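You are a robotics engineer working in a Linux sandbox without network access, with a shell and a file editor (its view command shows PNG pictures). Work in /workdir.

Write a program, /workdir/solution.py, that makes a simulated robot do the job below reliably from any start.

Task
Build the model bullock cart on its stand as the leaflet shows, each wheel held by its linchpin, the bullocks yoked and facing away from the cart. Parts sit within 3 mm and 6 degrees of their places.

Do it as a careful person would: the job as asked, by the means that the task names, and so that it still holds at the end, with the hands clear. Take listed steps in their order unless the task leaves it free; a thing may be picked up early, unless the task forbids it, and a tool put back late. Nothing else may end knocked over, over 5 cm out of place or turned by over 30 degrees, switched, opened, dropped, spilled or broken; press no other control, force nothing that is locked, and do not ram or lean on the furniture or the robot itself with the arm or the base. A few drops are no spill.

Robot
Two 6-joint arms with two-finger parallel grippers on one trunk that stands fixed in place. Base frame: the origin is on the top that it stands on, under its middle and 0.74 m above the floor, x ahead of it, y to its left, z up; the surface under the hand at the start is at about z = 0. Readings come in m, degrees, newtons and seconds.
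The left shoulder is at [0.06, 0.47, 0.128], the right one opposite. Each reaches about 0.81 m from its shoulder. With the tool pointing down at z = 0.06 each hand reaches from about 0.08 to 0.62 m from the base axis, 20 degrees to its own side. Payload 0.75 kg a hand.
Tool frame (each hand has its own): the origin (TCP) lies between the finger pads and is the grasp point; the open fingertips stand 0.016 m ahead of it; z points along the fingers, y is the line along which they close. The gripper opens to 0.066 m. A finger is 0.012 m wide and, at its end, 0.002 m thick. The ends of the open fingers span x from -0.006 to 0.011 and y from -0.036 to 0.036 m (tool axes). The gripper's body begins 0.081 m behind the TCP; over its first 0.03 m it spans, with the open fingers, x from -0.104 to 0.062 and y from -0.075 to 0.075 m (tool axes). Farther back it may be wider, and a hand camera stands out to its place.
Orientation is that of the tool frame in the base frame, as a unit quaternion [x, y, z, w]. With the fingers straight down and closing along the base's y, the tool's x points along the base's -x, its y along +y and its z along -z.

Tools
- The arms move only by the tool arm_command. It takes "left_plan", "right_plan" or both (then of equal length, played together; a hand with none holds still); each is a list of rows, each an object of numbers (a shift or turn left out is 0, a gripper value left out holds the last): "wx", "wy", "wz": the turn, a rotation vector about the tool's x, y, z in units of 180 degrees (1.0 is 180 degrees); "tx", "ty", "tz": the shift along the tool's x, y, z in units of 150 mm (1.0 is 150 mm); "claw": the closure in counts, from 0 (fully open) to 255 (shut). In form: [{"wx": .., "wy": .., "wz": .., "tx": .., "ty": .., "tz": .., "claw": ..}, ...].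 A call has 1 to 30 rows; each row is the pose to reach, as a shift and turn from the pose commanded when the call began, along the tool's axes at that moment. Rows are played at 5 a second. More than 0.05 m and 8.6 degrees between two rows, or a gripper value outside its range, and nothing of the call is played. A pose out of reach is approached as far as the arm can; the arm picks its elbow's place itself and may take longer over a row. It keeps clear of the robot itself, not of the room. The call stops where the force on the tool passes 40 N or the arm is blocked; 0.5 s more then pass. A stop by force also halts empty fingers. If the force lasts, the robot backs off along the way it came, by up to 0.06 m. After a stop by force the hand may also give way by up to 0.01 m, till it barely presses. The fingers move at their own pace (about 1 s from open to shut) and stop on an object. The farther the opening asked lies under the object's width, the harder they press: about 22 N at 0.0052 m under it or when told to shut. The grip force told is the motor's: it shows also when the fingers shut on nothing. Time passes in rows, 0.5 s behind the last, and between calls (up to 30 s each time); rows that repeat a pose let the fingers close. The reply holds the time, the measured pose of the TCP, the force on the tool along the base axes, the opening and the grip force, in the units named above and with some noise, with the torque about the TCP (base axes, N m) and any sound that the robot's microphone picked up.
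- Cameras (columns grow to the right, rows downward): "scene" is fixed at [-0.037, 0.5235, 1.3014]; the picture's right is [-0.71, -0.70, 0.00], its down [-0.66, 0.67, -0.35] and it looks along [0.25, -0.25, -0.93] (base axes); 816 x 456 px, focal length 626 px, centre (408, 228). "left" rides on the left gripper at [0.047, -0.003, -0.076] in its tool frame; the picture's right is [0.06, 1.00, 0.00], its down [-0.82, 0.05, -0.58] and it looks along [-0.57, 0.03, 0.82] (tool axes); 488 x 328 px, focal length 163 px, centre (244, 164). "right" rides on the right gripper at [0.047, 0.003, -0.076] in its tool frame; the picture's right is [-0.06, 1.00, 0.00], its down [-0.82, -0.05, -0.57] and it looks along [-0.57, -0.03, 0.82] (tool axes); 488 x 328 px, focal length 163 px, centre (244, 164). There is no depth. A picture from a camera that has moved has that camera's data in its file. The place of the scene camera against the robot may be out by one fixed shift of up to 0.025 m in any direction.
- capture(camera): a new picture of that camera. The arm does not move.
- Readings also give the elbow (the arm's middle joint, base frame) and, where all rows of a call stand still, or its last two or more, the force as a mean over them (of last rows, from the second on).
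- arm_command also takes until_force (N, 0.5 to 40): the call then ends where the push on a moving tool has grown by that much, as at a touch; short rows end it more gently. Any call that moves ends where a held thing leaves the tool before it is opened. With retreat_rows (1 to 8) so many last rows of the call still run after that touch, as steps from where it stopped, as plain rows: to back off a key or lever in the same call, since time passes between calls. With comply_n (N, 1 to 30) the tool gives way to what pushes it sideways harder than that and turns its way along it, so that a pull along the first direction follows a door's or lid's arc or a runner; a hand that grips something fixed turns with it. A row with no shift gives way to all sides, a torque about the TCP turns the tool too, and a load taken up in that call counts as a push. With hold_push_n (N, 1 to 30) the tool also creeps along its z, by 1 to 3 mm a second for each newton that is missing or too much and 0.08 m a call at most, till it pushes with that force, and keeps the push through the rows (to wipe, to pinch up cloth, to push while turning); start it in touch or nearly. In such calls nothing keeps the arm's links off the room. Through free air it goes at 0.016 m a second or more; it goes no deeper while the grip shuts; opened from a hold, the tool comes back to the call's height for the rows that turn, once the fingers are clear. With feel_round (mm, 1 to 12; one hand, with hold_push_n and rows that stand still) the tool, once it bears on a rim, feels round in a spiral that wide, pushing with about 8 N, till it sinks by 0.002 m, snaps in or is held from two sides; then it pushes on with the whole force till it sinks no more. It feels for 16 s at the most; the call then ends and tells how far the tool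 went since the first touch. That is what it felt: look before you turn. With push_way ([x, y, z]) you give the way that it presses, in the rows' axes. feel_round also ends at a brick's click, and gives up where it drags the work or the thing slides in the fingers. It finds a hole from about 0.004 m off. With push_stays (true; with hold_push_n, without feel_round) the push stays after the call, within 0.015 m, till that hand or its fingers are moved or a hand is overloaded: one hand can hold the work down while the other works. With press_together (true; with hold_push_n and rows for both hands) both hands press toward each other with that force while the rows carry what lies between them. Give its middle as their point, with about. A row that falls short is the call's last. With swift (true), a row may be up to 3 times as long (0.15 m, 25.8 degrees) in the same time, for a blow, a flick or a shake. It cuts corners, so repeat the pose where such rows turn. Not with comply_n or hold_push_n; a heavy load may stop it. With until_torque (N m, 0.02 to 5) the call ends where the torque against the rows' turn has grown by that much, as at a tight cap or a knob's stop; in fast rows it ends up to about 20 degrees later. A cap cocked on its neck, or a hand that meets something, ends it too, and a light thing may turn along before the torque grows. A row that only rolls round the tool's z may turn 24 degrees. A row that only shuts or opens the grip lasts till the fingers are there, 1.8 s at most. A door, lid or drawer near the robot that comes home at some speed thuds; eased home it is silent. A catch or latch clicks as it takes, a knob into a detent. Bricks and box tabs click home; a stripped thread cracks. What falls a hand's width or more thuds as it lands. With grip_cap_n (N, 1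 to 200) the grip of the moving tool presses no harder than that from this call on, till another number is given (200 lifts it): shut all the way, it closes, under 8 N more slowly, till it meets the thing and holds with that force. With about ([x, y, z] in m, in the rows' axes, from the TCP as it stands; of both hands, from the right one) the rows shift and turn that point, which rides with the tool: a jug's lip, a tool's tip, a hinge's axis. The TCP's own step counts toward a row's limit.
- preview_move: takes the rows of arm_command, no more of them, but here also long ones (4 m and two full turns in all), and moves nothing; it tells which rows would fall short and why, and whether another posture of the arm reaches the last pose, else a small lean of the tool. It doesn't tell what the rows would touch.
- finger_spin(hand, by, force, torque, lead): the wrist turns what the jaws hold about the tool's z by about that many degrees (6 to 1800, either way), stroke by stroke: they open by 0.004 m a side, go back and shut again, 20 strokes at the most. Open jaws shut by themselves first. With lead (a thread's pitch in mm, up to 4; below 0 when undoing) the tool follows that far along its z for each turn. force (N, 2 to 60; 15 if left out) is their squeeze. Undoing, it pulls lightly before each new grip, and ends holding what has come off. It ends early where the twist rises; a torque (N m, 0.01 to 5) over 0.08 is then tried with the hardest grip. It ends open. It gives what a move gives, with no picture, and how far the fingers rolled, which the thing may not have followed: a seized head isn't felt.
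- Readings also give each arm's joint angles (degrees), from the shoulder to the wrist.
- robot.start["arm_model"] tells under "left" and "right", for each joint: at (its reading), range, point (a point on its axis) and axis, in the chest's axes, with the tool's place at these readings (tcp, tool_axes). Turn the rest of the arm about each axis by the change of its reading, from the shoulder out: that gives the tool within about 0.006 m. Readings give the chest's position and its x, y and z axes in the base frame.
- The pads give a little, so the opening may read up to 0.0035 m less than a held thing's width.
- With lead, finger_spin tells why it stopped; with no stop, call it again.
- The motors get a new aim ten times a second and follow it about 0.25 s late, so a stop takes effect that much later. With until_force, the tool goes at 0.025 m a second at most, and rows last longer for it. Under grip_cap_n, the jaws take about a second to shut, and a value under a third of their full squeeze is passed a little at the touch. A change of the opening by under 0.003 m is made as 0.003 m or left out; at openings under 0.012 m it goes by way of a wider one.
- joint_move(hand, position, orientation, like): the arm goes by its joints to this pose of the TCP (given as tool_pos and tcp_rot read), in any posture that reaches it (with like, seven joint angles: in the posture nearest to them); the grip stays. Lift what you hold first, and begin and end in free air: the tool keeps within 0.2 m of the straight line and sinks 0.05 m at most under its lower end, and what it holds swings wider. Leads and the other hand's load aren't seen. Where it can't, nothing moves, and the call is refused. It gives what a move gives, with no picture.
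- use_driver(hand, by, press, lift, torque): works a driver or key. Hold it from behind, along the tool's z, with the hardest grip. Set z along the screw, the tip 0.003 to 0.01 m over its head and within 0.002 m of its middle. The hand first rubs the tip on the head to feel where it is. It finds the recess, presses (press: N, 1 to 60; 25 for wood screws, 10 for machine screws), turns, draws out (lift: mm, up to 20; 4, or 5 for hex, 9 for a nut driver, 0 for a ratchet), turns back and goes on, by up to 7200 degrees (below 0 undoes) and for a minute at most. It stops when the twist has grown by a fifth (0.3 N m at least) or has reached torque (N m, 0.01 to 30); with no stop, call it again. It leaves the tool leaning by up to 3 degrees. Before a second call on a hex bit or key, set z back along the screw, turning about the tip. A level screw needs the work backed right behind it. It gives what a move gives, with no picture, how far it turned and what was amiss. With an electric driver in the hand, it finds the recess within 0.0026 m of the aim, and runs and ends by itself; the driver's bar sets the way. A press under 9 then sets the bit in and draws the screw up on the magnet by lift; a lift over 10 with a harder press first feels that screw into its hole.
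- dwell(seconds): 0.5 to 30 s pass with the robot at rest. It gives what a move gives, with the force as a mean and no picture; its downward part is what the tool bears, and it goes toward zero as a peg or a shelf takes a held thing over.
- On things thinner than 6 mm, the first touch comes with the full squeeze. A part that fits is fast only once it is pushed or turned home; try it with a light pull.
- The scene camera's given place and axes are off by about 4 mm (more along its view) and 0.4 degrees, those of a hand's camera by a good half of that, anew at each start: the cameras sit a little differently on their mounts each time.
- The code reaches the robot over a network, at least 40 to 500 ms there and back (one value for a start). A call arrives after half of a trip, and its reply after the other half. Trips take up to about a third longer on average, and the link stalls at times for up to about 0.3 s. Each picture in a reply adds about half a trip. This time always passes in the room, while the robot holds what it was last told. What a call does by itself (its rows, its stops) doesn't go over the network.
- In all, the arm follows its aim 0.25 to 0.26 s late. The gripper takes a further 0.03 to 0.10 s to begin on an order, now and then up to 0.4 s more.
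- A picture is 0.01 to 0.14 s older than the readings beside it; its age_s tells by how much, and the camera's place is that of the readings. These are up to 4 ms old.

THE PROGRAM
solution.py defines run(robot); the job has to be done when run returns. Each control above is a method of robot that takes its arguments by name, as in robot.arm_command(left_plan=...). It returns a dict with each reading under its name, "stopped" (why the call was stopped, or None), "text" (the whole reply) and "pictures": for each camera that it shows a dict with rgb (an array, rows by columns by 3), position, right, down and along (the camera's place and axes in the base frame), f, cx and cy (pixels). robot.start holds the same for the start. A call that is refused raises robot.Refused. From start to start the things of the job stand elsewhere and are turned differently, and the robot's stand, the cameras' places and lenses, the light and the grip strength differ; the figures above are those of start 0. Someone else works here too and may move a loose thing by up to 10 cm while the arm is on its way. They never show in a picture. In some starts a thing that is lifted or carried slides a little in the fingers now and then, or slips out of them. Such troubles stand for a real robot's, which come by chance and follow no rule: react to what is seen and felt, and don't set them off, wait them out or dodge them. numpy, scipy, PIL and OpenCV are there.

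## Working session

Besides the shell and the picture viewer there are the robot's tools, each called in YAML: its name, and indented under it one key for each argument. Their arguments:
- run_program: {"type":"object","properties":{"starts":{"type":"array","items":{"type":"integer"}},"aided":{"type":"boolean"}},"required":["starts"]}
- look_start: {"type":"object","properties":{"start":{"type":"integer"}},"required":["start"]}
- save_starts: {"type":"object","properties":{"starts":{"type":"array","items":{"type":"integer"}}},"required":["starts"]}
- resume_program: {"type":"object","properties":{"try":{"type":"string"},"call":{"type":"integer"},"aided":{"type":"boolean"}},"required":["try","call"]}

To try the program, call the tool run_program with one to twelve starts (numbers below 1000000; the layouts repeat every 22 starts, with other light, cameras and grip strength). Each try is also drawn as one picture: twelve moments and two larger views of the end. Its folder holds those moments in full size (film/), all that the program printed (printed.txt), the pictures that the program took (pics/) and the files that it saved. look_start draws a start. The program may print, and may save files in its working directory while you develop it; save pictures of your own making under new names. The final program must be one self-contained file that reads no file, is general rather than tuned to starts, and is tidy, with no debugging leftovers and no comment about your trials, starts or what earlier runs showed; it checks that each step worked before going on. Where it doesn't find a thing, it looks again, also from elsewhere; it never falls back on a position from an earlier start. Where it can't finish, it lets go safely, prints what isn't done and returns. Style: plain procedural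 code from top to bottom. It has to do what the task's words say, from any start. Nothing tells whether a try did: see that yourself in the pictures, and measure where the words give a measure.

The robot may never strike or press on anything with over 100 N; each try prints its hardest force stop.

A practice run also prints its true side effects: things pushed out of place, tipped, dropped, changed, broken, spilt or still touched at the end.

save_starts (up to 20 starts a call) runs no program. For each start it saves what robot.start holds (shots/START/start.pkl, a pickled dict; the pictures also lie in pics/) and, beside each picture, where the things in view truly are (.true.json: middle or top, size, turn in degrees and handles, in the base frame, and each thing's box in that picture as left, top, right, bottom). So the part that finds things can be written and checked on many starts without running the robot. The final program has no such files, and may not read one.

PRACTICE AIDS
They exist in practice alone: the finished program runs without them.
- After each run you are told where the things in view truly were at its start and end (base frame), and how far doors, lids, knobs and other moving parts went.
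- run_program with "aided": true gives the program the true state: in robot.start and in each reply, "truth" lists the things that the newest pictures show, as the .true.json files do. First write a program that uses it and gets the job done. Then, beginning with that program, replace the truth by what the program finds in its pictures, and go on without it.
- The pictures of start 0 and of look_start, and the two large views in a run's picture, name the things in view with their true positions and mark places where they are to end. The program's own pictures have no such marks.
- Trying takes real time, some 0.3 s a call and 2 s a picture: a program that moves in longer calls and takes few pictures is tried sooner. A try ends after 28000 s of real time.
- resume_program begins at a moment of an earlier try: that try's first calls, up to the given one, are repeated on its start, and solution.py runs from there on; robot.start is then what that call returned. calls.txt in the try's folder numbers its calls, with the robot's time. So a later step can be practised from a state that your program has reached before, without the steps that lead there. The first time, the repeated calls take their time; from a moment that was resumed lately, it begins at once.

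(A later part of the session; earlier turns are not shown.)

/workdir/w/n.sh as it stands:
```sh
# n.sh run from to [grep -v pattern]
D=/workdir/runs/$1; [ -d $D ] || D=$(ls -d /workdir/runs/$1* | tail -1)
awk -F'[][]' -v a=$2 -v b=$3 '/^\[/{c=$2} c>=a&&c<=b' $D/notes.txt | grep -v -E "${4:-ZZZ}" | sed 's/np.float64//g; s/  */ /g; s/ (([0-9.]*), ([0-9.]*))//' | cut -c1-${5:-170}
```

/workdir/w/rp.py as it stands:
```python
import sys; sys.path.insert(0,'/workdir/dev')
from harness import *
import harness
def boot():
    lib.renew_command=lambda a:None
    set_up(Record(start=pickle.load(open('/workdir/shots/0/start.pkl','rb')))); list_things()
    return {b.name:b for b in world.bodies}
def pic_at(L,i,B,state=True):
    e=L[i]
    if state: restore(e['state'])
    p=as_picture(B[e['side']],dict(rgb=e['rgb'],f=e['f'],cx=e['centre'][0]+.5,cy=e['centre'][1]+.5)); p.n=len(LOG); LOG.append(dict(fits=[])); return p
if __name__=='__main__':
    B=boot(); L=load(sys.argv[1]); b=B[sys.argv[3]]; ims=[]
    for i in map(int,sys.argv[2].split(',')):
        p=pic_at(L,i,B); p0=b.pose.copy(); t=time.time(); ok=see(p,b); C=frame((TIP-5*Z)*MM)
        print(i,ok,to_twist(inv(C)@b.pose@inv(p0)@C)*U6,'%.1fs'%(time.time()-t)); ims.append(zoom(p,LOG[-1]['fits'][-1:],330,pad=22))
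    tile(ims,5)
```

run_program:
  starts: [53,54,55,56,57,59,60,62,63,64,69,72]
  aided: true

```text
start 53: the program crashed; ended at 769 s after 384 calls; force stops 0; side effects: none; picture: runs/101_start53/film.png
truly, at the start (base frame, m): cart stand middle [0.313, 0.19, 0.04], turned -94.0 degrees; cart wheel middle [0.405, 0.525, 0.044], turned 0.0 degrees; brass linchpin middle [0.262, 0.596, 0.006], turned 63.0 degrees; cart side rail middle [0.374, -0.11, 0.026], turned -93.0 degrees; cart wheel middle [0.405, 0.45, 0.044], turned 0.0 degrees; brass linchpin middle [0.185, 0.47, 0.006], turned -142.0 degrees; cart side rail middle [0.371, -0.165, 0.026], turned -93.0 degrees; white toy bullock middle [0.394, 0.37, 0.047], turned -90.0 degrees; black toy bullock middle [0.376, -0.05, 0.047], turned -93.0 degrees; cart bed middle [0.315, 0.018, 0.035], turned -93.0 degrees; cart yoke middle [0.224, -0.107, 0.027], turned -93.0 degrees; green peg doll middle [0.265, 0.4, 0.025], turned -90.0 degrees; cart body board middle [0.306, -0.061, 0.011], turned -93.0 degrees; green cloth middle [0.388, -0.278, 0.024], its own corners [[0.387, -0.268, 0.001], [0.304, -0.326, 0.002], [0.439, -0.246, 0.033], [0.515, -0.295, 0.001]], 17% lying open; yellow plug middle [0.259, -0.392, 0.02], turned -90.0 degrees; yellow lead middle [0.381, -0.413, 0.016]
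truly, at the end (base frame, m): cart stand middle [0.313, 0.19, 0.04], turned -94.0 degrees; cart wheel middle [0.375, 0.141, 0.057], turned -6.0 degrees; cart side rail middle [0.374, -0.11, 0.026], turned -93.0 degrees; cart wheel middle [0.381, 0.229, 0.057], turned -4.0 degrees; brass linchpin middle [0.173, 0.458, 0.006], turned 18.0 degrees; cart side rail middle [0.371, -0.165, 0.026], turned -93.0 degrees; white toy bullock middle [0.394, 0.37, 0.047], turned -90.0 degrees; black toy bullock middle [0.376, -0.05, 0.047], turned -93.0 degrees; cart bed middle [0.315, 0.018, 0.035], turned -93.0 degrees; cart yoke middle [0.224, -0.107, 0.027], turned -93.0 degrees; green peg doll middle [0.265, 0.4, 0.025], turned -90.0 degrees; cart wheel board middle [0.345, 0.45, 0.007], turned -90.0 degrees; yellow plug middle [0.259, -0.434, 0.02], turned -90.0 degrees; yellow plug middle [0.259, -0.392, 0.02], turned -90.0 degrees; green plug middle [0.259, -0.476, 0.02], turned -90.0 degrees; green plug middle [0.259, -0.518, 0.02], turned -90.0 degrees
[146] the left linchpin is not where it was
[150] looking for left linchpin
[240] there was no room to take the right linchpin
[282] the left arm was stopped near its goal
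[314] the left arm was stopped near its goal
[341] the left arm was stopped near its goal
[371] the left arm was stopped near its goal
Traceback (most recent call last):
  File "solution.py", line 9, in run
    try: lib.run(Rob(robot))
         ~~~~~~~^^^^^^^^^^^^
  File "/workdir/src/p9_job.py", line 73, in run
    build()
    ~~~~~^^
  File "/workdir/src/p9_job.py", line 40, in build
    advance(part)
    ~~~~~~~^^^^^^
  File "/workdir/src/p9_job.py", line 30, in advance
    pick(part)
    ~~~~^^^^^^
  File "/workdir/src/p8_actions.py", line 121, in pick
    arm, grip = plan_pick(part, way)
                ~~~~~~~~~^^^^^^^^^^^
  File "/workdir/src/p7_planning.py", line 278, in plan_pick
    for _, cost, arm, grip in itertools.islice(reachable, 1 + 4 * freedom):
                              ~~~~~~~~~~~~~~~~^^^^^^^^^^^^^^^^^^^^^^^^^^^^
  File "/workdir/src/p7_planning.py", line 277, in <genexpr>
    reachable = (option for option in options if is_reachable(*option[2:], part, way))
                                                 ~~~~~~~~~~~~^^^^^^^^^^^^^^^^^^^^^^^^
  File "/workdir/src/p7_planning.py", line 245, in is_reachable
    return allowed(arm, [line_between(arm, frame(way * out) @ tool, tool) for out in (1.3, 0.9)])
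  File "/workdir/src/p5_motion.py", line 200, in allowed
    return "robot's body" not in world.robot.preview_move(**plan_for(arm, path + path[-2::-1], None))["text"]
                                 ~~~~~~~~~~~~~~~~~~~~~~~~^^^^^^^^^^^^^^^^^^^^^^^^^^^^^^^^^^^^^^^^^^^^
  File "/workdir/dev/harness.py", line 20, in f
    r=getattr(s.r,n)(**kw); Rob.calls+=1; s.keep(r)
Refused: row 12 goes too far

start 54: the program ran to its end; ended at 1729 s after 870 calls; force stops 0; side effects: none; picture: runs/101_start54/film.png
truly, at the start (base frame, m): cart stand middle [0.305, 0.194, 0.04], turned 84.0 degrees; cart wheel middle [0.405, 0.525, 0.044], turned 0.0 degrees; brass linchpin middle [0.173, 0.568, 0.006], turned 2.0 degrees; cart side rail middle [0.423, -0.112, 0.026], turned -90.0 degrees; cart wheel middle [0.405, 0.45, 0.044], turned 0.0 degrees; cart side rail middle [0.423, -0.167, 0.026], turned -90.0 degrees; white toy bullock middle [0.394, 0.37, 0.047], turned -90.0 degrees; black toy bullock middle [0.422, -0.052, 0.047], turned -90.0 degrees; cart bed middle [0.357, 0.013, 0.035], turned -90.0 degrees; cart yoke middle [0.273, -0.118, 0.027], turned -90.0 degrees; green peg doll middle [0.265, 0.4, 0.025], turned -90.0 degrees; cart body board middle [0.352, -0.067, 0.011], turned -90.0 degrees; green cloth middle [0.388, -0.278, 0.024], its own corners [[0.387, -0.268, 0.001], [0.304, -0.326, 0.002], [0.439, -0.246, 0.033], [0.515, -0.295, 0.001]], 17% lying open; cart leaflet middle [0.613, 0.182, 0.133], turned -90.0 degrees; yellow plug middle [0.259, -0.392, 0.02], turned -90.0 degrees; yellow lead middle [0.381, -0.413, 0.016]
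truly, at the end (base frame, m): cart stand middle [0.305, 0.194, 0.04], turned 84.0 degrees; cart wheel middle [0.245, 0.246, 0.057], turned -6.0 degrees; brass linchpin middle [0.247, 0.261, 0.068], turned 140.0 degrees; cart side rail middle [0.234, 0.224, 0.094], turned -96.0 degrees; cart wheel middle [0.236, 0.157, 0.057], turned 174.0 degrees; brass linchpin middle [0.234, 0.142, 0.068], turned 139.0 degrees; cart side rail middle [0.228, 0.18, 0.094], turned -97.0 degrees; white toy bullock middle [0.383, 0.153, 0.051], turned 84.0 degrees; black toy bullock middle [0.391, 0.217, 0.051], turned 84.0 degrees; cart bed middle [0.296, 0.195, 0.081], turned 83.0 degrees; cart yoke middle [0.402, 0.182, 0.085], turned -98.0 degrees; green peg doll middle [0.292, 0.195, 0.093], turned -57.0 degrees; yellow plug middle [0.259, -0.434, 0.02], turned -90.0 degrees; yellow plug middle [0.259, -0.392, 0.02], turned -90.0 degrees; green plug middle [0.259, -0.476, 0.02], turned -90.0 degrees; green plug middle [0.259, -0.518, 0.02], turned -90.0 degrees
[162] the left linchpin has shifted in the fingers
The cart is built.

start 55: the program ran to its end; ended at 1824 s after 947 calls; force stops 0; side effects: none; picture: runs/101_start55/film.png
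truly, at the start (base frame, m): cart stand middle [0.327, 0.206, 0.04], turned -84.0 degrees; cart wheel middle [0.405, 0.525, 0.044], turned 0.0 degrees; brass linchpin middle [0.194, 0.584, 0.006], turned -178.0 degrees; cart side rail middle [0.414, -0.115, 0.026], turned -87.0 degrees; cart wheel middle [0.405, 0.45, 0.044], turned 0.0 degrees; brass linchpin middle [0.191, 0.428, 0.006], turned -141.0 degrees; cart side rail middle [0.416, -0.17, 0.026], turned -87.0 degrees; white toy bullock middle [0.394, 0.37, 0.047], turned -90.0 degrees; black toy bullock middle [0.411, -0.055, 0.047], turned -87.0 degrees; cart bed middle [0.343, 0.007, 0.035], turned -87.0 degrees; cart yoke middle [0.264, -0.127, 0.027], turned -87.0 degrees; green peg doll middle [0.265, 0.4, 0.025], turned -90.0 degrees; cart body board middle [0.342, -0.074, 0.011], turned -87.0 degrees; cart leaflet middle [0.605, 0.2, 0.133], turned -90.0 degrees; green cloth middle [0.388, -0.278, 0.024], its own corners [[0.388, -0.267, 0.001], [0.304, -0.326, 0.002], [0.439, -0.246, 0.033], [0.515, -0.295, 0.001]], 17% lying open; cart wheel board middle [0.345, 0.45, 0.007], turned -90.0 degrees
truly, at the end (base frame, m): cart stand middle [0.33, 0.201, 0.04], turned -86.0 degrees; cart wheel middle [0.392, 0.25, 0.057], turned -176.0 degrees; brass linchpin middle [0.4, 0.147, 0.068], turned 138.0 degrees; cart side rail middle [0.404, 0.229, 0.094], turned 94.0 degrees; cart wheel middle [0.398, 0.162, 0.057], turned 4.0 degrees; cart side rail middle [0.407, 0.184, 0.094], turned 94.0 degrees; white toy bullock middle [0.245, 0.228, 0.051], turned -86.0 degrees; black toy bullock middle [0.25, 0.163, 0.051], turned -86.0 degrees; cart bed middle [0.34, 0.202, 0.081], turned -86.0 degrees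; cart yoke middle [0.233, 0.194, 0.085], turned 94.0 degrees; green peg doll middle [0.345, 0.202, 0.093], turned 127.0 degrees; yellow plug middle [0.259, -0.392, 0.02], turned -90.0 degrees; yellow plug middle [0.259, -0.434, 0.02], turned -90.0 degrees; green plug middle [0.259, -0.476, 0.02], turned -90.0 degrees; cart wheel board middle [0.345, 0.45, 0.007], turned -90.0 degrees; green plug middle [0.259, -0.518, 0.02], turned -90.0 degrees
[182] miss left linchpin 11.78
[233] there was no room to take the right linchpin
[277] the left arm was stopped near its goal
[314] no way to seat the right linchpin
[331] looking for right linchpin
[387] miss right linchpin 11.20
[682] miss left rail 7.04
The cart is built.

start 56: the program ran to its end; ended at 1714 s after 875 calls; force stops 0; side effects: none; picture: runs/101_start56/film.png
truly, at the start (base frame, m): cart stand middle [0.324, 0.093, 0.04], turned -84.0 degrees; cart wheel middle [0.405, 0.425, 0.044], turned 0.0 degrees; brass linchpin middle [0.187, 0.4, 0.006], turned -125.0 degrees; cart side rail middle [0.369, -0.205, 0.026], turned -89.0 degrees; cart wheel middle [0.405, 0.35, 0.044], turned 0.0 degrees; cart side rail middle [0.37, -0.26, 0.026], turned -89.0 degrees; white toy bullock middle [0.394, 0.27, 0.047], turned -90.0 degrees; black toy bullock middle [0.366, -0.145, 0.047], turned -89.0 degrees; cart bed middle [0.3, -0.081, 0.035], turned -89.0 degrees; cart yoke middle [0.219, -0.214, 0.027], turned -89.0 degrees; green peg doll middle [0.272, 0.542, 0.021], turned 153.0 degrees; cart leaflet middle [0.61, 0.075, 0.133], turned -91.0 degrees; cart body board middle [0.297, -0.162, 0.011], turned -89.0 degrees; green cloth middle [0.388, -0.378, 0.024], its own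 corners [[0.388, -0.367, 0.001], [0.304, -0.426, 0.002], [0.44, -0.346, 0.033], [0.515, -0.395, 0.001]], 17% lying open; cart wheel board middle [0.345, 0.35, 0.007], turned -90.0 degrees; yellow plug middle [0.259, -0.492, 0.02], turned -90.0 degrees
truly, at the end (base frame, m): cart stand middle [0.324, 0.093, 0.04], turned -84.0 degrees; cart wheel middle [0.394, 0.057, 0.057], turned 6.0 degrees; brass linchpin middle [0.382, 0.16, 0.068], turned -71.0 degrees; cart side rail middle [0.397, 0.124, 0.094], turned -84.0 degrees; cart wheel middle [0.384, 0.145, 0.057], turned -174.0 degrees; brass linchpin middle [0.395, 0.042, 0.068], turned 81.0 degrees; cart side rail middle [0.402, 0.08, 0.094], turned -84.0 degrees; white toy bullock middle [0.238, 0.116, 0.051], turned -84.0 degrees; black toy bullock middle [0.245, 0.052, 0.051], turned -83.0 degrees; cart bed middle [0.334, 0.095, 0.081], turned -84.0 degrees; cart yoke middle [0.228, 0.084, 0.085], turned -84.0 degrees; green peg doll middle [0.339, 0.095, 0.093], turned -49.0 degrees; yellow plug middle [0.259, -0.492, 0.02], turned -90.0 degrees; yellow plug middle [0.259, -0.534, 0.02], turned -90.0 degrees; green cloth middle [0.388, -0.378, 0.024], its own corners [[0.388, -0.367, 0.001], [0.304, -0.426, 0.002], [0.44, -0.346, 0.033], [0.515, -0.395, 0.001]], 17% lying open; cart wheel board middle [0.345, 0.35, 0.007], turned -90.0 degrees
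[212] the left linchpin has shifted in the fingers
[555] miss bed 10.25
The cart is built.

start 57: the program ran to its end; ended at 1746 s after 891 calls; force stops 0; side effects: none; picture: runs/101_start57/film.png
truly, at the start (base frame, m): cart stand middle [0.306, 0.157, 0.04], turned -94.0 degrees; cart wheel middle [0.405, 0.475, 0.044], turned 0.0 degrees; brass linchpin middle [0.194, 0.487, 0.006], turned -171.0 degrees; cart side rail middle [0.416, -0.147, 0.026], turned -90.0 degrees; cart wheel middle [0.405, 0.4, 0.044], turned 0.0 degrees; cart side rail middle [0.416, -0.202, 0.026], turned -90.0 degrees; white toy bullock middle [0.394, 0.32, 0.047], turned -90.0 degrees; black toy bullock middle [0.416, -0.087, 0.047], turned -90.0 degrees; cart bed middle [0.352, -0.022, 0.035], turned -90.0 degrees; cart yoke middle [0.266, -0.151, 0.027], turned -90.0 degrees; green peg doll middle [0.299, 0.586, 0.021], turned -120.0 degrees; cart body board middle [0.346, -0.102, 0.011], turned -90.0 degrees; cart leaflet middle [0.605, 0.15, 0.133], turned -90.0 degrees; green cloth middle [0.388, -0.328, 0.024], its own corners [[0.387, -0.318, 0.001], [0.304, -0.376, 0.002], [0.439, -0.296, 0.033], [0.515, -0.345, 0.001]], 17% lying open; cart wheel board middle [0.345, 0.4, 0.007], turned -90.0 degrees; yellow plug middle [0.259, -0.442, 0.02], turned -90.0 degrees
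truly, at the end (base frame, m): cart stand middle [0.306, 0.157, 0.04], turned -94.0 degrees; cart wheel middle [0.374, 0.196, 0.057], turned 176.0 degrees; cart side rail middle [0.382, 0.174, 0.094], turned 86.0 degrees; cart wheel middle [0.367, 0.108, 0.057], turned -4.0 degrees; cart side rail middle [0.379, 0.13, 0.094], turned 86.0 degrees; white toy bullock middle [0.225, 0.194, 0.051], turned -94.0 degrees; black toy bullock middle [0.221, 0.13, 0.051], turned -94.0 degrees; cart bed middle [0.315, 0.156, 0.081], turned -94.0 degrees; cart yoke middle [0.209, 0.164, 0.085], turned -94.0 degrees; green peg doll middle [0.319, 0.156, 0.093], turned 34.0 degrees; yellow plug middle [0.259, -0.442, 0.02], turned -90.0 degrees; yellow plug middle [0.259, -0.484, 0.02], turned -90.0 degrees; cart wheel board middle [0.345, 0.4, 0.007], turned -90.0 degrees; green plug middle [0.259, -0.526, 0.02], turned -90.0 degrees; yellow lead middle [0.381, -0.463, 0.016]; narrow lead board middle [0.355, -0.505, 0.007], turned -90.0 degrees
[345] the right linchpin has shifted in the fingers
The cart is built.

start 59: the program ran to its end; ended at 1464 s after 815 calls; force stops 0; side effects: none; picture: runs/101_start59/film.png
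truly, at the start (base frame, m): cart stand middle [0.355, 0.109, 0.04], turned -92.0 degrees; cart wheel middle [0.411, 0.424, 0.044], turned 0.0 degrees; brass linchpin middle [0.271, 0.428, 0.023], turned -90.0 degrees; cart side rail middle [0.377, -0.21, 0.026], turned -90.0 degrees; cart wheel middle [0.411, 0.349, 0.044], turned 0.0 degrees; brass linchpin middle [0.184, 0.348, 0.006], turned -37.0 degrees; cart side rail middle [0.376, -0.265, 0.026], turned -90.0 degrees; white toy bullock middle [0.401, 0.269, 0.047], turned -90.0 degrees; black toy bullock middle [0.376, -0.15, 0.047], turned -90.0 degrees; cart bed middle [0.312, -0.085, 0.035], turned -90.0 degrees; cart yoke middle [0.226, -0.215, 0.027], turned -90.0 degrees; green peg doll middle [0.369, 0.519, 0.021], turned 110.0 degrees; cart body board middle [0.307, -0.165, 0.011], turned -90.0 degrees; green cloth middle [0.388, -0.378, 0.024], its own corners [[0.388, -0.367, 0.001], [0.304, -0.426, 0.002], [0.44, -0.346, 0.033], [0.515, -0.395, 0.001]], 17% lying open; cart leaflet middle [0.605, 0.1, 0.133], turned -90.0 degrees; cart wheel board middle [0.351, 0.349, 0.007], turned -90.0 degrees
truly, at the end (base frame, m): cart stand middle [0.355, 0.109, 0.04], turned -92.0 degrees; cart wheel middle [0.418, 0.061, 0.057], turned -2.0 degrees; brass linchpin middle [0.422, 0.166, 0.068], turned 10.0 degrees; cart side rail middle [0.429, 0.083, 0.094], turned -93.0 degrees; cart wheel middle [0.421, 0.151, 0.057], turned 178.0 degrees; brass linchpin middle [0.417, 0.046, 0.068], turned 9.0 degrees; cart side rail middle [0.431, 0.128, 0.094], turned -93.0 degrees; white toy bullock middle [0.274, 0.143, 0.051], turned -92.0 degrees; black toy bullock middle [0.271, 0.08, 0.051], turned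 -92.0 degrees; cart bed middle [0.365, 0.109, 0.081], turned -93.0 degrees; cart yoke middle [0.258, 0.114, 0.085], turned -96.0 degrees; green peg doll middle [0.369, 0.109, 0.093], turned -40.0 degrees; yellow plug middle [0.259, -0.492, 0.02], turned -90.0 degrees; yellow plug middle [0.259, -0.534, 0.02], turned -90.0 degrees; green cloth middle [0.388, -0.378, 0.024], its own corners [[0.388, -0.367, 0.001], [0.304, -0.426, 0.002], [0.44, -0.346, 0.033], [0.515, -0.395, 0.001]], 17% lying open; cart wheel board middle [0.351, 0.349, 0.007], turned -90.0 degrees
[682] miss yoke 12.02
[782] pin leans
The cart is built.

start 60: the program ran to its end; ended at 2387 s after 1049 calls; force stops 0; side effects: none; picture: runs/101_start60/film.png
truly, at the start (base frame, m): cart stand middle [0.316, 0.101, 0.04], turned -94.0 degrees; cart wheel middle [0.405, 0.425, 0.044], turned 0.0 degrees; brass linchpin middle [0.265, 0.43, 0.023], turned -90.0 degrees; cart side rail middle [0.41, -0.209, 0.026], turned -94.0 degrees; cart wheel middle [0.405, 0.35, 0.044], turned 0.0 degrees; cart side rail middle [0.406, -0.264, 0.026], turned -94.0 degrees; white toy bullock middle [0.394, 0.27, 0.047], turned -90.0 degrees; black toy bullock middle [0.413, -0.149, 0.047], turned -94.0 degrees; cart bed middle [0.353, -0.08, 0.035], turned -94.0 degrees; cart yoke middle [0.26, -0.204, 0.027], turned -94.0 degrees; green peg doll middle [0.265, 0.3, 0.025], turned -90.0 degrees; cart leaflet middle [0.605, 0.1, 0.133], turned -90.0 degrees; cart body board middle [0.343, -0.16, 0.011], turned -94.0 degrees; green cloth middle [0.388, -0.378, 0.024], its own corners [[0.388, -0.367, 0.001], [0.304, -0.426, 0.002], [0.44, -0.346, 0.033], [0.515, -0.395,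 0.001]], 17% lying open; cart wheel board middle [0.345, 0.35, 0.007], turned -90.0 degrees; yellow plug middle [0.259, -0.492, 0.02], turned -90.0 degrees
truly, at the end (base frame, m): cart stand middle [0.316, 0.101, 0.04], turned -94.0 degrees; cart wheel middle [0.378, 0.052, 0.057], turned -5.0 degrees; cart side rail middle [0.394, 0.117, 0.094], turned 86.0 degrees; cart wheel middle [0.384, 0.141, 0.057], turned -4.0 degrees; cart side rail middle [0.391, 0.074, 0.094], turned -93.0 degrees; white toy bullock middle [0.236, 0.138, 0.051], turned -94.0 degrees; black toy bullock middle [0.232, 0.074, 0.051], turned -94.0 degrees; cart bed middle [0.326, 0.1, 0.081], turned -94.0 degrees; cart yoke middle [0.221, 0.107, 0.085], turned -94.0 degrees; green peg doll middle [0.331, 0.1, 0.093], turned 117.0 degrees; yellow plug middle [0.259, -0.492, 0.02], turned -90.0 degrees; cart wheel board middle [0.345, 0.35, 0.007], turned -90.0 degrees; yellow plug middle [0.259, -0.534, 0.02], turned -90.0 degrees; green cloth middle [0.388, -0.378, 0.024], its own corners [[0.388, -0.367, 0.001], [0.304, -0.426, 0.002], [0.44, -0.346, 0.033], [0.515, -0.395, 0.001]], 17% lying open; yellow lead middle [0.381, -0.513, 0.016]; green plug middle [0.26, -0.576, 0.02], turned -90.0 degrees
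[164] the left linchpin has shifted in the fingers
[176] no clear way for the right arm
[176] no clear way for the right arm
[189] looking for left linchpin
[921] miss doll 7.21
The cart is built.

start 62: the program ran to its end; ended at 1847 s after 945 calls; force stops 0; side effects: none; picture: runs/101_start62/film.png
truly, at the start (base frame, m): cart stand middle [0.341, 0.2, 0.04], turned -80.0 degrees; cart wheel middle [0.405, 0.525, 0.044], turned 0.0 degrees; brass linchpin middle [0.219, 0.604, 0.006], turned -91.0 degrees; cart side rail middle [0.394, -0.119, 0.026], turned -93.0 degrees; cart wheel middle [0.405, 0.45, 0.044], turned 0.0 degrees; brass linchpin middle [0.204, 0.505, 0.02], turned 90.0 degrees; cart side rail middle [0.391, -0.174, 0.026], turned -93.0 degrees; white toy bullock middle [0.394, 0.37, 0.047], turned -90.0 degrees; black toy bullock middle [0.397, -0.059, 0.047], turned -93.0 degrees; cart bed middle [0.336, 0.01, 0.035], turned -93.0 degrees; cart yoke middle [0.244, -0.115, 0.027], turned -93.0 degrees; green peg doll middle [0.265, 0.4, 0.025], turned -90.0 degrees; cart body board middle [0.327, -0.07, 0.011], turned -93.0 degrees; green cloth middle [0.388, -0.278, 0.024], its own corners [[0.388, -0.267, 0.001], [0.304, -0.326, 0.002], [0.439, -0.246, 0.033], [0.515, -0.295, 0.001]], 17% lying open; cart leaflet middle [0.603, 0.213, 0.133], turned -91.0 degrees; cart wheel board middle [0.345, 0.45, 0.007], turned -90.0 degrees
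truly, at the end (base frame, m): cart stand middle [0.341, 0.2, 0.04], turned -80.0 degrees; cart wheel middle [0.413, 0.167, 0.057], turned -170.0 degrees; cart side rail middle [0.413, 0.235, 0.094], turned 100.0 degrees; cart side rail middle [0.42, 0.191, 0.094], turned 100.0 degrees; white toy bullock middle [0.254, 0.218, 0.051], turned -80.0 degrees; black toy bullock middle [0.266, 0.155, 0.051], turned -80.0 degrees; cart bed middle [0.351, 0.201, 0.081], turned -80.0 degrees; cart yoke middle [0.247, 0.183, 0.085], turned 100.0 degrees; green peg doll middle [0.357, 0.202, 0.093], turned 133.0 degrees; yellow plug middle [0.259, -0.434, 0.02], turned -90.0 degrees; yellow plug middle [0.259, -0.392, 0.02], turned -90.0 degrees; green plug middle [0.259, -0.476, 0.02], turned -90.0 degrees; green plug middle [0.259, -0.518, 0.02], turned -90.0 degrees; cart wheel board middle [0.345, 0.45, 0.007], turned -90.0 degrees; narrow lead board middle [0.355, -0.455, 0.007], turned -90.0 degrees; yellow lead middle [0.381, -0.413, 0.016]
[166] the left linchpin has shifted in the fingers
[528] the part has slipped out of the right hand
[528] looking for left rail
[767] looking for yoke
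The cart is built.

start 63: the program ran to its end; ended at 1651 s after 817 calls; force stops 0; side effects: none; picture: runs/101_start63/film.png
truly, at the start (base frame, m): cart stand middle [0.335, 0.202, 0.04], turned -85.0 degrees; cart wheel middle [0.405, 0.525, 0.044], turned 0.0 degrees; brass linchpin middle [0.235, 0.595, 0.006], turned 81.0 degrees; cart side rail middle [0.394, -0.1, 0.026], turned -82.0 degrees; cart wheel middle [0.405, 0.45, 0.044], turned 0.0 degrees; brass linchpin middle [0.186, 0.409, 0.006], turned 178.0 degrees; cart side rail middle [0.402, -0.154, 0.026], turned -82.0 degrees; white toy bullock middle [0.394, 0.37, 0.047], turned -90.0 degrees; black toy bullock middle [0.386, -0.04, 0.047], turned -82.0 degrees; cart bed middle [0.313, 0.015, 0.035], turned -82.0 degrees; cart yoke middle [0.246, -0.125, 0.027], turned -82.0 degrees; green peg doll middle [0.194, 0.527, 0.021], turned 45.0 degrees; cart body board middle [0.319, -0.064, 0.011], turned -82.0 degrees; green cloth middle [0.388, -0.278, 0.024], its own corners [[0.388, -0.267, 0.001], [0.304, -0.326, 0.002], [0.439, -0.246, 0.033], [0.515, -0.295, 0.001]], 17% lying open; yellow plug middle [0.259, -0.392, 0.02], turned -90.0 degrees; cart leaflet middle [0.6, 0.165, 0.133], turned -90.0 degrees
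truly, at the end (base frame, m): cart stand middle [0.335, 0.202, 0.04], turned -85.0 degrees; cart wheel middle [0.404, 0.165, 0.057], turned -175.0 degrees; brass linchpin middle [0.393, 0.268, 0.068], turned -51.0 degrees; cart side rail middle [0.408, 0.232, 0.094], turned 95.0 degrees; cart wheel middle [0.395, 0.252, 0.057], turned 5.0 degrees; brass linchpin middle [0.406, 0.149, 0.068], turned -6.0 degrees; cart side rail middle [0.412, 0.188, 0.094], turned 96.0 degrees; white toy bullock middle [0.249, 0.226, 0.051], turned -85.0 degrees; black toy bullock middle [0.255, 0.163, 0.051], turned -84.0 degrees; cart bed middle [0.344, 0.204, 0.081], turned -85.0 degrees; cart yoke middle [0.238, 0.194, 0.085], turned -86.0 degrees; green peg doll middle [0.349, 0.204, 0.093], turned -141.0 degrees; yellow plug middle [0.259, -0.434, 0.02], turned -90.0 degrees; yellow plug middle [0.259, -0.392, 0.02], turned -90.0 degrees; green plug middle [0.259, -0.476, 0.02], turned -90.0 degrees; cart wheel board middle [0.345, 0.45, 0.007], turned -90.0 degrees
[425] something is in the way of the left hand
The cart is built.

start 64: the program ran to its end; ended at 2418 s after 1171 calls; force stops 1, the hardest at 60 N; side effects: none; picture: runs/101_start64/film.png
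truly, at the start (base frame, m): cart stand middle [0.319, 0.184, 0.04], turned -90.0 degrees; cart wheel middle [0.405, 0.525, 0.044], turned 0.0 degrees; brass linchpin middle [0.191, 0.606, 0.006], turned -143.0 degrees; cart side rail middle [0.38, -0.121, 0.026], turned -90.0 degrees; cart wheel middle [0.405, 0.45, 0.044], turned 0.0 degrees; brass linchpin middle [0.183, 0.457, 0.006], turned -155.0 degrees; cart side rail middle [0.38, -0.176, 0.026], turned -90.0 degrees; white toy bullock middle [0.394, 0.37, 0.047], turned -90.0 degrees; black toy bullock middle [0.379, -0.061, 0.047], turned -90.0 degrees; cart bed middle [0.314, 0.004, 0.035], turned -90.0 degrees; cart yoke middle [0.23, -0.126, 0.027], turned -90.0 degrees; green peg doll middle [0.265, 0.4, 0.025], turned -90.0 degrees; cart body board middle [0.31, -0.076, 0.011], turned -90.0 degrees; green cloth middle [0.388, -0.278, 0.024], its own corners [[0.387, -0.268, 0.001], [0.304, -0.326, 0.002], [0.439, -0.246, 0.033], [0.515, -0.295, 0.001]], 17% lying open; cart leaflet middle [0.597, 0.261, 0.133], turned -90.0 degrees; yellow plug middle [0.259, -0.392, 0.02], turned -90.0 degrees
truly, at the end (base frame, m): cart stand middle [0.258, 0.193, 0.04], turned -90.0 degrees; cart wheel middle [0.323, 0.149, 0.057], turned 0.0 degrees; cart side rail middle [0.334, 0.172, 0.094], turned 90.0 degrees; cart wheel middle [0.323, 0.237, 0.057], turned -180.0 degrees; brass linchpin middle [0.324, 0.133, 0.068], turned -123.0 degrees; cart side rail middle [0.334, 0.216, 0.094], turned 90.0 degrees; white toy bullock middle [0.175, 0.225, 0.051], turned -89.0 degrees; black toy bullock middle [0.176, 0.16, 0.051], turned -90.0 degrees; cart bed middle [0.268, 0.193, 0.081], turned -90.0 degrees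; cart yoke middle [0.162, 0.193, 0.085], turned -90.0 degrees; green peg doll middle [0.273, 0.194, 0.093], turned 120.0 degrees; yellow plug middle [0.259, -0.434, 0.02], turned -90.0 degrees; yellow plug middle [0.259, -0.392, 0.02], turned -90.0 degrees; green plug middle [0.259, -0.476, 0.02], turned -90.0 degrees; green plug middle [0.259, -0.518, 0.02], turned -90.0 degrees; cart wheel board middle [0.345, 0.45, 0.007], turned -90.0 degrees
[50] survey disputed
[192] there was no room to take the left linchpin
[225] the left arm was stopped near its goal
[247] there was no room to take the left linchpin
[255] looking for left linchpin
[383] miss left linchpin 12.18
[386] the left linchpin has shifted in the fingers
[455] the left linchpin has shifted in the fingers
[525] something is in the way of the left hand
[618] something is in the way of the left hand
[618] no way to seat the right linchpin
[640] looking for right linchpin
The cart is built.

start 69: the program ran to its end; ended at 1877 s after 995 calls; force stops 0; side effects: none; picture: runs/101_start69/film.png
truly, at the start (base frame, m): cart stand middle [0.325, 0.208, 0.04], turned -83.0 degrees; cart wheel middle [0.405, 0.525, 0.044], turned 0.0 degrees; brass linchpin middle [0.215, 0.62, 0.006], turned -34.0 degrees; cart side rail middle [0.375, -0.112, 0.026], turned -89.0 degrees; cart wheel middle [0.405, 0.45, 0.044], turned 0.0 degrees; brass linchpin middle [0.191, 0.448, 0.006], turned 3.0 degrees; cart side rail middle [0.375, -0.167, 0.026], turned -89.0 degrees; white toy bullock middle [0.394, 0.37, 0.047], turned -90.0 degrees; black toy bullock middle [0.374, -0.052, 0.047], turned -89.0 degrees; cart bed middle [0.308, 0.012, 0.035], turned -89.0 degrees; cart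 yoke middle [0.225, -0.118, 0.027], turned -89.0 degrees; green peg doll middle [0.398, 0.641, 0.021], turned 108.0 degrees; cart body board middle [0.304, -0.068, 0.011], turned -89.0 degrees; cart leaflet middle [0.6, 0.143, 0.133], turned -91.0 degrees; green cloth middle [0.388, -0.278, 0.024], its own corners [[0.387, -0.268, 0.001], [0.304, -0.326, 0.002], [0.439, -0.246, 0.033], [0.515, -0.295, 0.001]], 17% lying open; cart wheel board middle [0.345, 0.45, 0.007], turned -90.0 degrees
truly, at the end (base frame, m): cart stand middle [0.325, 0.208, 0.04], turned -83.0 degrees; cart wheel middle [0.395, 0.172, 0.057], turned 7.0 degrees; cart side rail middle [0.397, 0.239, 0.094], turned 97.0 degrees; cart wheel middle [0.385, 0.259, 0.057], turned -173.0 degrees; brass linchpin middle [0.397, 0.156, 0.068], turned -86.0 degrees; cart side rail middle [0.402, 0.195, 0.094], turned -83.0 degrees; white toy bullock middle [0.239, 0.23, 0.051], turned -83.0 degrees; black toy bullock middle [0.247, 0.166, 0.051], turned -83.0 degrees; cart bed middle [0.335, 0.209, 0.081], turned -83.0 degrees; cart yoke middle [0.23, 0.196, 0.085], turned -82.0 degrees; green peg doll middle [0.34, 0.209, 0.093], turned -50.0 degrees; yellow plug middle [0.259, -0.434, 0.02], turned -90.0 degrees; yellow plug middle [0.259, -0.392, 0.02], turned -90.0 degrees; green plug middle [0.259, -0.476, 0.02], turned -90.0 degrees; green plug middle [0.259, -0.518, 0.02], turned -90.0 degrees; cart wheel board middle [0.345, 0.45, 0.007], turned -90.0 degrees
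[228] the left linchpin has shifted in the fingers
[304] no clear way for the right arm
[304] no way to seat the right linchpin
[304] no way to seat the right linchpin
[325] looking for right linchpin
[420] miss right linchpin 11.84
[445] miss right linchpin 11.74
[459] miss right linchpin 11.49
[460] the right linchpin does not go in
The cart is built.

start 72: the program ran to its end; ended at 2924 s after 1457 calls; force stops 0; side effects: none; picture: runs/101_start72/film.png
truly, at the start (base frame, m): cart stand middle [0.322, 0.146, 0.04], turned -90.0 degrees; cart wheel middle [0.405, 0.475, 0.044], turned 0.0 degrees; brass linchpin middle [0.215, 0.569, 0.006], turned -89.0 degrees; cart side rail middle [0.395, -0.157, 0.026], turned -88.0 degrees; cart wheel middle [0.405, 0.4, 0.044], turned 0.0 degrees; brass linchpin middle [0.195, 0.435, 0.006], turned -10.0 degrees; cart side rail middle [0.396, -0.212, 0.026], turned -88.0 degrees; white toy bullock middle [0.394, 0.32, 0.047], turned -90.0 degrees; black toy bullock middle [0.392, -0.097, 0.047], turned -88.0 degrees; cart bed middle [0.326, -0.034, 0.035], turned -88.0 degrees; cart yoke middle [0.245, -0.167, 0.027], turned -88.0 degrees; green peg doll middle [0.266, 0.593, 0.021], turned 29.0 degrees; cart body board middle [0.324, -0.115, 0.011], turned -88.0 degrees; green cloth middle [0.388, -0.328, 0.024], its own corners [[0.388, -0.317, 0.001], [0.304, -0.376, 0.002], [0.439, -0.296, 0.033], [0.515, -0.345, 0.001]], 17% lying open; cart leaflet middle [0.605, 0.15, 0.133], turned -90.0 degrees; cart wheel board middle [0.345, 0.4, 0.007], turned -90.0 degrees
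truly, at the end (base frame, m): cart stand middle [0.322, 0.146, 0.04], turned -90.0 degrees; cart wheel middle [0.387, 0.191, 0.057], turned -180.0 degrees; cart side rail middle [0.397, 0.125, 0.094], turned 90.0 degrees; cart wheel middle [0.388, 0.102, 0.057], turned 0.0 degrees; brass linchpin middle [0.388, 0.087, 0.068], turned -57.0 degrees; cart side rail middle [0.397, 0.169, 0.094], turned 90.0 degrees; white toy bullock middle [0.239, 0.178, 0.051], turned -90.0 degrees; black toy bullock middle [0.24, 0.113, 0.051], turned -89.0 degrees; cart bed middle [0.332, 0.146, 0.081], turned -90.0 degrees; cart yoke middle [0.225, 0.146, 0.085], turned -90.0 degrees; green peg doll middle [0.337, 0.146, 0.093], turned 161.0 degrees; yellow plug middle [0.259, -0.442, 0.02], turned -90.0 degrees; yellow plug middle [0.259, -0.484, 0.02], turned -90.0 degrees; cart wheel board middle [0.345, 0.4, 0.007], turned -90.0 degrees; green plug middle [0.259, -0.526, 0.02], turned -90.0 degrees; yellow lead middle [0.381, -0.463, 0.016]
[240] the left linchpin has shifted in the fingers
[240] no way to seat the left linchpin
[240] no way to seat the left linchpin
[255] looking for left linchpin
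[279] the right arm was stopped near its goal
[290] something is in the way of the right hand
[301] something is in the way of the right hand
[373] the left arm was stopped near its goal
[505] miss left linchpin 12.59
[559] something is in the way of the right hand
[637] the right linchpin has shifted in the fingers
[1143] the fingers missed the yoke
[1165] the fingers missed the yoke
[1193] the fingers missed the yoke
[1258] there was no room to take the yoke
[1362] miss yoke 13.86
[1375] miss yoke 12.80
The cart is built.
```

```bash
cd /workdir; export OMP_NUM_THREADS=1; python3 w/fin.py 101; sh w/n.sh 101_start53 225 384 "settle|views| pic|inspected|lean|nudge|aim |entered|shown|identify|CHECKP" 220 | head -30
```

```text
101_start53 whee 0.6/0/2 whee 1.0/0/0 linc 0.7/3/0 linc -- bull -- bull -- bed -- rail -- rail -- doll -- yoke --
101_start54 whee 1.1/0/0 whee 0.7/0/0 linc 0.8/2/0 linc 1.0/2/0 bull 0.6/0/0 bull 1.1/0/0 bed 0.4/0/1 rail 1.4/0/0 rail 0.5/0/1 doll 1.0/0/0 yoke 1.8/0/2
101_start55 whee 1.0/0/0 whee 0.6/0/0 linc 1.7/4/0 linc 0.7/3/0 bull 1.3/0/0 bull 0.6/0/0 bed 0.6/0/0 rail 0.9/0/0 rail 1.2/0/0 doll 1.0/0/0 yoke 0.4/0/0
101_start56 whee 1.7/0/0 whee 1.1/0/0 linc 1.9/3/0 linc 0.8/5/0 bull 1.1/0/0 bull 1.0/0/1 bed 1.1/0/0 rail 1.6/0/0 rail 1.5/0/0 doll 1.2/0/0 yoke 1.6/0/0
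101_start57 whee 0.9/0/0 whee 1.0/0/0 linc 1.0/4/0 linc 0.6/5/0 bull 1.6/0/0 bull 1.3/0/0 bed 0.6/0/0 rail 0.6/0/0 rail 0.7/0/0 doll 1.0/0/0 yoke 0.4/0/0
101_start59 whee 1.4/0/0 whee 0.7/0/0 linc 1.3/3/0 linc 0.9/3/0 bull 0.9/0/0 bull 0.9/0/0 bed 0.6/0/1 rail 1.5/0/1 rail 0.7/0/1 doll 0.5/0/0 yoke 1.7/0/4
101_start60 whee 0.6/0/1 whee 0.5/0/0 linc 0.7/3/0 linc 1.4/4/0 bull 0.8/0/0 bull 0.8/0/0 bed 0.6/0/0 rail 1.8/0/1 rail 1.9/0/0 doll 1.0/0/0 yoke 2.5/0/0
101_start62 whee 0.7/0/0 whee 1.2/0/0 linc 1.0/3/0 linc 0.7/2/0 bull 1.0/0/0 bull 0.8/0/0 bed 0.9/0/0 rail 1.5/0/0 rail 2.0/0/0 doll 2.3/0/0 yoke 2.1/0/0
101_start63 whee 1.8/0/0 whee 1.0/0/0 linc 1.6/5/0 linc 1.7/3/0 bull 1.7/0/0 bull 1.1/0/1 bed 1.3/0/0 rail 1.5/0/1 rail 1.6/0/0 doll 0.8/0/0 yoke 0.6/0/1
101_start64 whee 0.7/0/0 whee 0.7/0/0 linc 1.1/5/0 linc 1.1/5/0 bull 1.0/0/1 bull 1.0/0/0 bed 0.5/0/0 rail 1.5/0/0 rail 1.5/0/0 doll 1.4/0/0 yoke 1.6/0/0
101_start69 whee 0.6/0/0 whee 1.5/0/0 linc 0.6/3/0 linc 0.7/4/0 bull 0.7/0/0 bull 0.6/0/0 bed 0.6/0/0 rail 0.6/0/0 rail 0.6/0/0 doll 1.3/0/0 yoke 1.9/0/1
101_start72 whee 1.2/0/0 whee 0.7/0/0 linc 1.5/4/0 linc 1.1/6/0! bull 1.0/0/0 bull 1.0/0/1 bed 0.5/0/0 rail 1.1/0/0 rail 1.1/0/0 doll 1.0/0/0 yoke 0.6/90/0!
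[230] shove -22.32 [ -4.14 -15.45 0. ] [ 0.51 12.73 -0.6 ] [-0.45 -0.34 -0.83] 88
[237] at grip [ 0.25 -0.32 0.14 -0. -0.1 0.18]
[240] shoved [189.8 455.4 6. ] tip gap 0 F [ 0 0 -7] pin [173 458 6] t90 B [345 450 7] -90
[240] there was no room to take the right linchpin
[273] plan right linchpin left w 37.00 [ 0.66 -0.75 0.05] 25 16.24 2 [-0.63 -0.18 -0.76]
[280] !! arm_command None t: 610.4 left hand out of reach, approached as far as the arm can: row 7 (row 7: the arm would meet the robot's body; short by 0.005 m and 0.0 degrees) left joints allow a turn about the tool's 
[282] the left arm was stopped near its goal
[305] plan right linchpin left w 11.50 [ 0.4 -0.87 0.28] 18 22.57 2 [-0.46 0.1 -0.88]
[312] !! arm_command None t: 653.0 left hand out of reach, approached as far as the arm can: row 8 (row 8: the arm would meet the robot's body; short by 0.006 m and 0.0 degrees) left joints allow a turn about the tool's 
[314] the left arm was stopped near its goal
[326] review ['right linchpin', 'white bullock', 'black bullock', 'bed', 'left rail', 'right rail', 'doll', 'yoke']
[332] plan right linchpin left w 37.00 [ 0.68 -0.74 0.03] 3 17.50 2 [-0.63 -0.22 -0.74]
[339] !! arm_command None t: 711.0 left hand out of reach, approached as far as the arm can: row 7 (row 7: the arm would meet the robot's body; short by 0.008 m and 0.0 degrees) left joints allow a turn about the tool's 
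[341] the left arm was stopped near its goal
[362] plan right linchpin left w 5.50 [ 0.43 -0.9 0.13] 17 20.19 2 [-0.44 -0.05 -0.9 ]
[369] !! arm_command None t: 752.0 left hand out of reach, approached as far as the arm can: row 11 (row 11: the arm would meet the robot's body; short by 0.004 m and 0.0 degrees) left joints allow a turn about the tool'
[371] the left arm was stopped near its goal
[383] END real 1950 cpu 325 rss 330 MB
```

```bash
cd /workdir; grep -h -B6 -A3 "passed its limit" runs/101_start64/notes.txt | grep -v " pic" | cut -c1-260; for s in 55 64 72; do grep -h "!!" runs/101_start$s/notes.txt | sed 's/arm_command None t: [0-9.]* //; s/hand out of reach, approached as far as the arm can//; s/left joints.*//; s/right joints.*//' | cut -c1-170; done
```

```text
[192] views left left linchpin 20 20 23.45 (np.float64(0.1094036229720252), np.float64(0.16940362297202521))
[217] plan left linchpin left w 5.50 [ 0.69 -0.66  0.31] 86 10.15 2 [-0.71 -0.12 -0.7 ]
[221] settle 0 0.63 [-0.09 -0.21 -0.02  0.    0.15 -0.1 ] [ 1.  1.  1.  1. -1.  1.]
[223] !! arm_command stopped in row 10 (left hand): the force on the tool passed its limit at 60 N (the readings are from after the stop); the commanded pose is now the measured one t: 449.1 left joints allow a turn about the tool's z of: [100.0, -250.0] stops
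[225] the left arm was stopped near its goal
[225] CHECKPOINT 225 left linchpin real 1705
[225] views left left linchpin 4 4 20.83 (np.float64(0.1094036229720252), np.float64(0.16940362297202521))
[275] !! left : row 13 (row 13: the arm would meet the robot's body; short by 0.004 m and 0.0 degrees) 
[223] !! arm_command stopped in row 10 (left hand): the force on the tool passed its limit at 60 N (the readings are from after the stop); the commanded pose is now the m
[277] !! right : row 9 (row 9: joint 6 at its end (1 is at the shoulder); short by 0.006 m and 1.0 degrees) 
[371] !! left : row 12 (row 12: the arm would meet the robot's body; short by 0.005 m and 0.0 degrees) 
```

```bash
cd /workdir; P="settle|views| pic|inspected|lean|nudge|aim |entered|shown|identify|CHECKP|off centre|released|caged"; sh w/n.sh 101_start55 215 345 "$P" 150; echo; sh w/n.sh 101_start64 150 345 "$P" 150; grep -h -E "^\[[0-9]+\] plan (left|right) linchpin" runs/101_*/notes.txt | sed 's/  */ /g; s/\[[^]]*\]//g' | awk '{print $6,$8,$9}' | tr '\n' ';'
```

```text
[223] shove -22.78 [-12.94 -48.3 0. ] [5.86 6.7 1.86] [-0.38 -0.07 -0.92] 87
[230] at grip [ 0.15 0.06 0.28 -0.08 0.01 0.28]
[233] shoved [189.2 388.8 6.6] tip gap 0 F [ 2 -1 -7] pin [176 414 6] t90 B [345 450 7] -90
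[233] there was no room to take the right linchpin
[257] plan right linchpin left w 5.50 [ 0.12 -0.86 0.49] 47 14.70 2 [-0.38 0.21 -0.9 ]
[275] !! arm_command None t: 513.1 left hand out of reach, approached as far as the arm can: row 13 (row 13: the arm would meet the robot's body; shor
[277] the left arm was stopped near its goal
[296] plan right linchpin left w 5.50 [ 0.04 -0.84 0.54] 21 15.97 2 [-0.38 0.32 -0.87]
[311] at grip [-0.43 0.05 -0.66 0.31 0.18 -0.34]
[312] gap 4.40 5.50
[314] SLID right linchpin [-1.67 -0.52 -1.27 -0.14 -0.83 -0.14] [ 0.51 -0.18 0.84]
[314] lifted [ 0.9 -2.06 0.92 0.85 1.22 -0.07] 4.30
[314] held inf inf
[314] no way to seat the right linchpin
[331] review ['right linchpin', 'white bullock', 'black bullock', 'bed', 'left rail', 'right rail', 'doll', 'yoke']
[331] looking for right linchpin
[342] plan right linchpin left w 11.50 [ 0.04 -0.85 -0.52] 100 7.68 2 [ 0.08 -0.52 -0.85]

[179] shove -19.94 [ -0. -50. 0.] [ 2.67 12.87 1.51] [-0.37 -0.2 -0.91] 46
[189] at grip [-0.44 0.23 0.27 0.41 0.12 0.22]
[192] shoved [182.7 417. 8.3] tip gap 0 F [-1 -1 -6] pin [178 453 6] t90 B [345 450 7] -90
[192] there was no room to take the left linchpin
[217] plan left linchpin left w 5.50 [ 0.69 -0.66 0.31] 86 10.15 2 [-0.71 -0.12 -0.7 ]
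[223] !! arm_command stopped in row 10 (left hand): the force on the tool passed its limit at 60 N (the readings are from after the stop); the command
[225] the left arm was stopped near its goal
[232] shove -18.39 [ -0. -50. 0.] [ 3.34 12.63 1.92] [-0.29 -0.39 -0.87] 42
[244] at grip [-0.08 0.24 -0.3 -0.53 0.08 0.09]
[247] shoved [177.4 412.9 5.3] tip gap 0 F [-1 -1 -8] pin [159 410 6] t90 B [345 450 7] -90
[247] there was no room to take the left linchpin
[251] review ['left linchpin', 'right linchpin', 'white bullock', 'black bullock', 'bed', 'left rail', 'right rail', 'doll', 'yoke']
[255] looking for left linchpin
[290] plan left linchpin left w 37.00 [ 0.59 -0.8 0.04] 19 12.45 2 [-0.49 0.34 -0.8 ]
[301] at grip [-0.41 -0.12 0.17 0.03 0.29 -0.58]
[302] gap 35.80 37.00
[304] lifted [-0.76 -0.03 0.99 -0.33 0.98 -0.69] 35.80
[304] held inf 8.34
[318] at grip [ 0.2 0.49 -0.7 1.03 -0.45 -0.28]
[319] gap 4.90 5.50
[323] passed [ 1.22 0.64 -0.14 1.31 -1.06 -0.54] 4.90
[323] held inf 4.93
[336] at grip [ 0.24 0.32 0.04 -0.63 0.06 -1.76]
[337] gap 10.50 11.50
[341] passed [-0.46 0.13 1.53 -0.86 1.05 -2.64] 10.60
[341] held 3.17 8.50
[341] seat left 3.17 [-0.02 0.48 -0.87]
5.50 10.14 2;11.50 5.20 1;37.00 16.24 2;11.50 22.57 2;37.00 17.50 2;5.50 20.19 2;11.50 4.37 0;37.00 11.48 2;11.50 5.85 1;5.50 14.70 2;5.50 15.97 2;11.50 7.68 2;5.50 9.96 1;11.50 11.63 2;37.00 15.13 2;37.00 9.81 1;5.50 9.04 1;11.50 2.57 0;11.50 3.34 1;11.50 7.24 1;11.50 9.32 1;11.50 5.64 1;11.50 9.32 1;37.00 10.39 2;37.00 9.77 1;5.50 10.15 2;37.00 12.45 2;11.50 9.78 1;11.50 9.76 1;11.50 6.56 1;37.00 12.12 2;11.50 9.49 1;37.00 9.94 1;5.50 9.00 1;5.50 8.95 1;5.50 8.91 1;37.00 16.04 2;37.00 18.46 2;5.50 8.71 2;
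```

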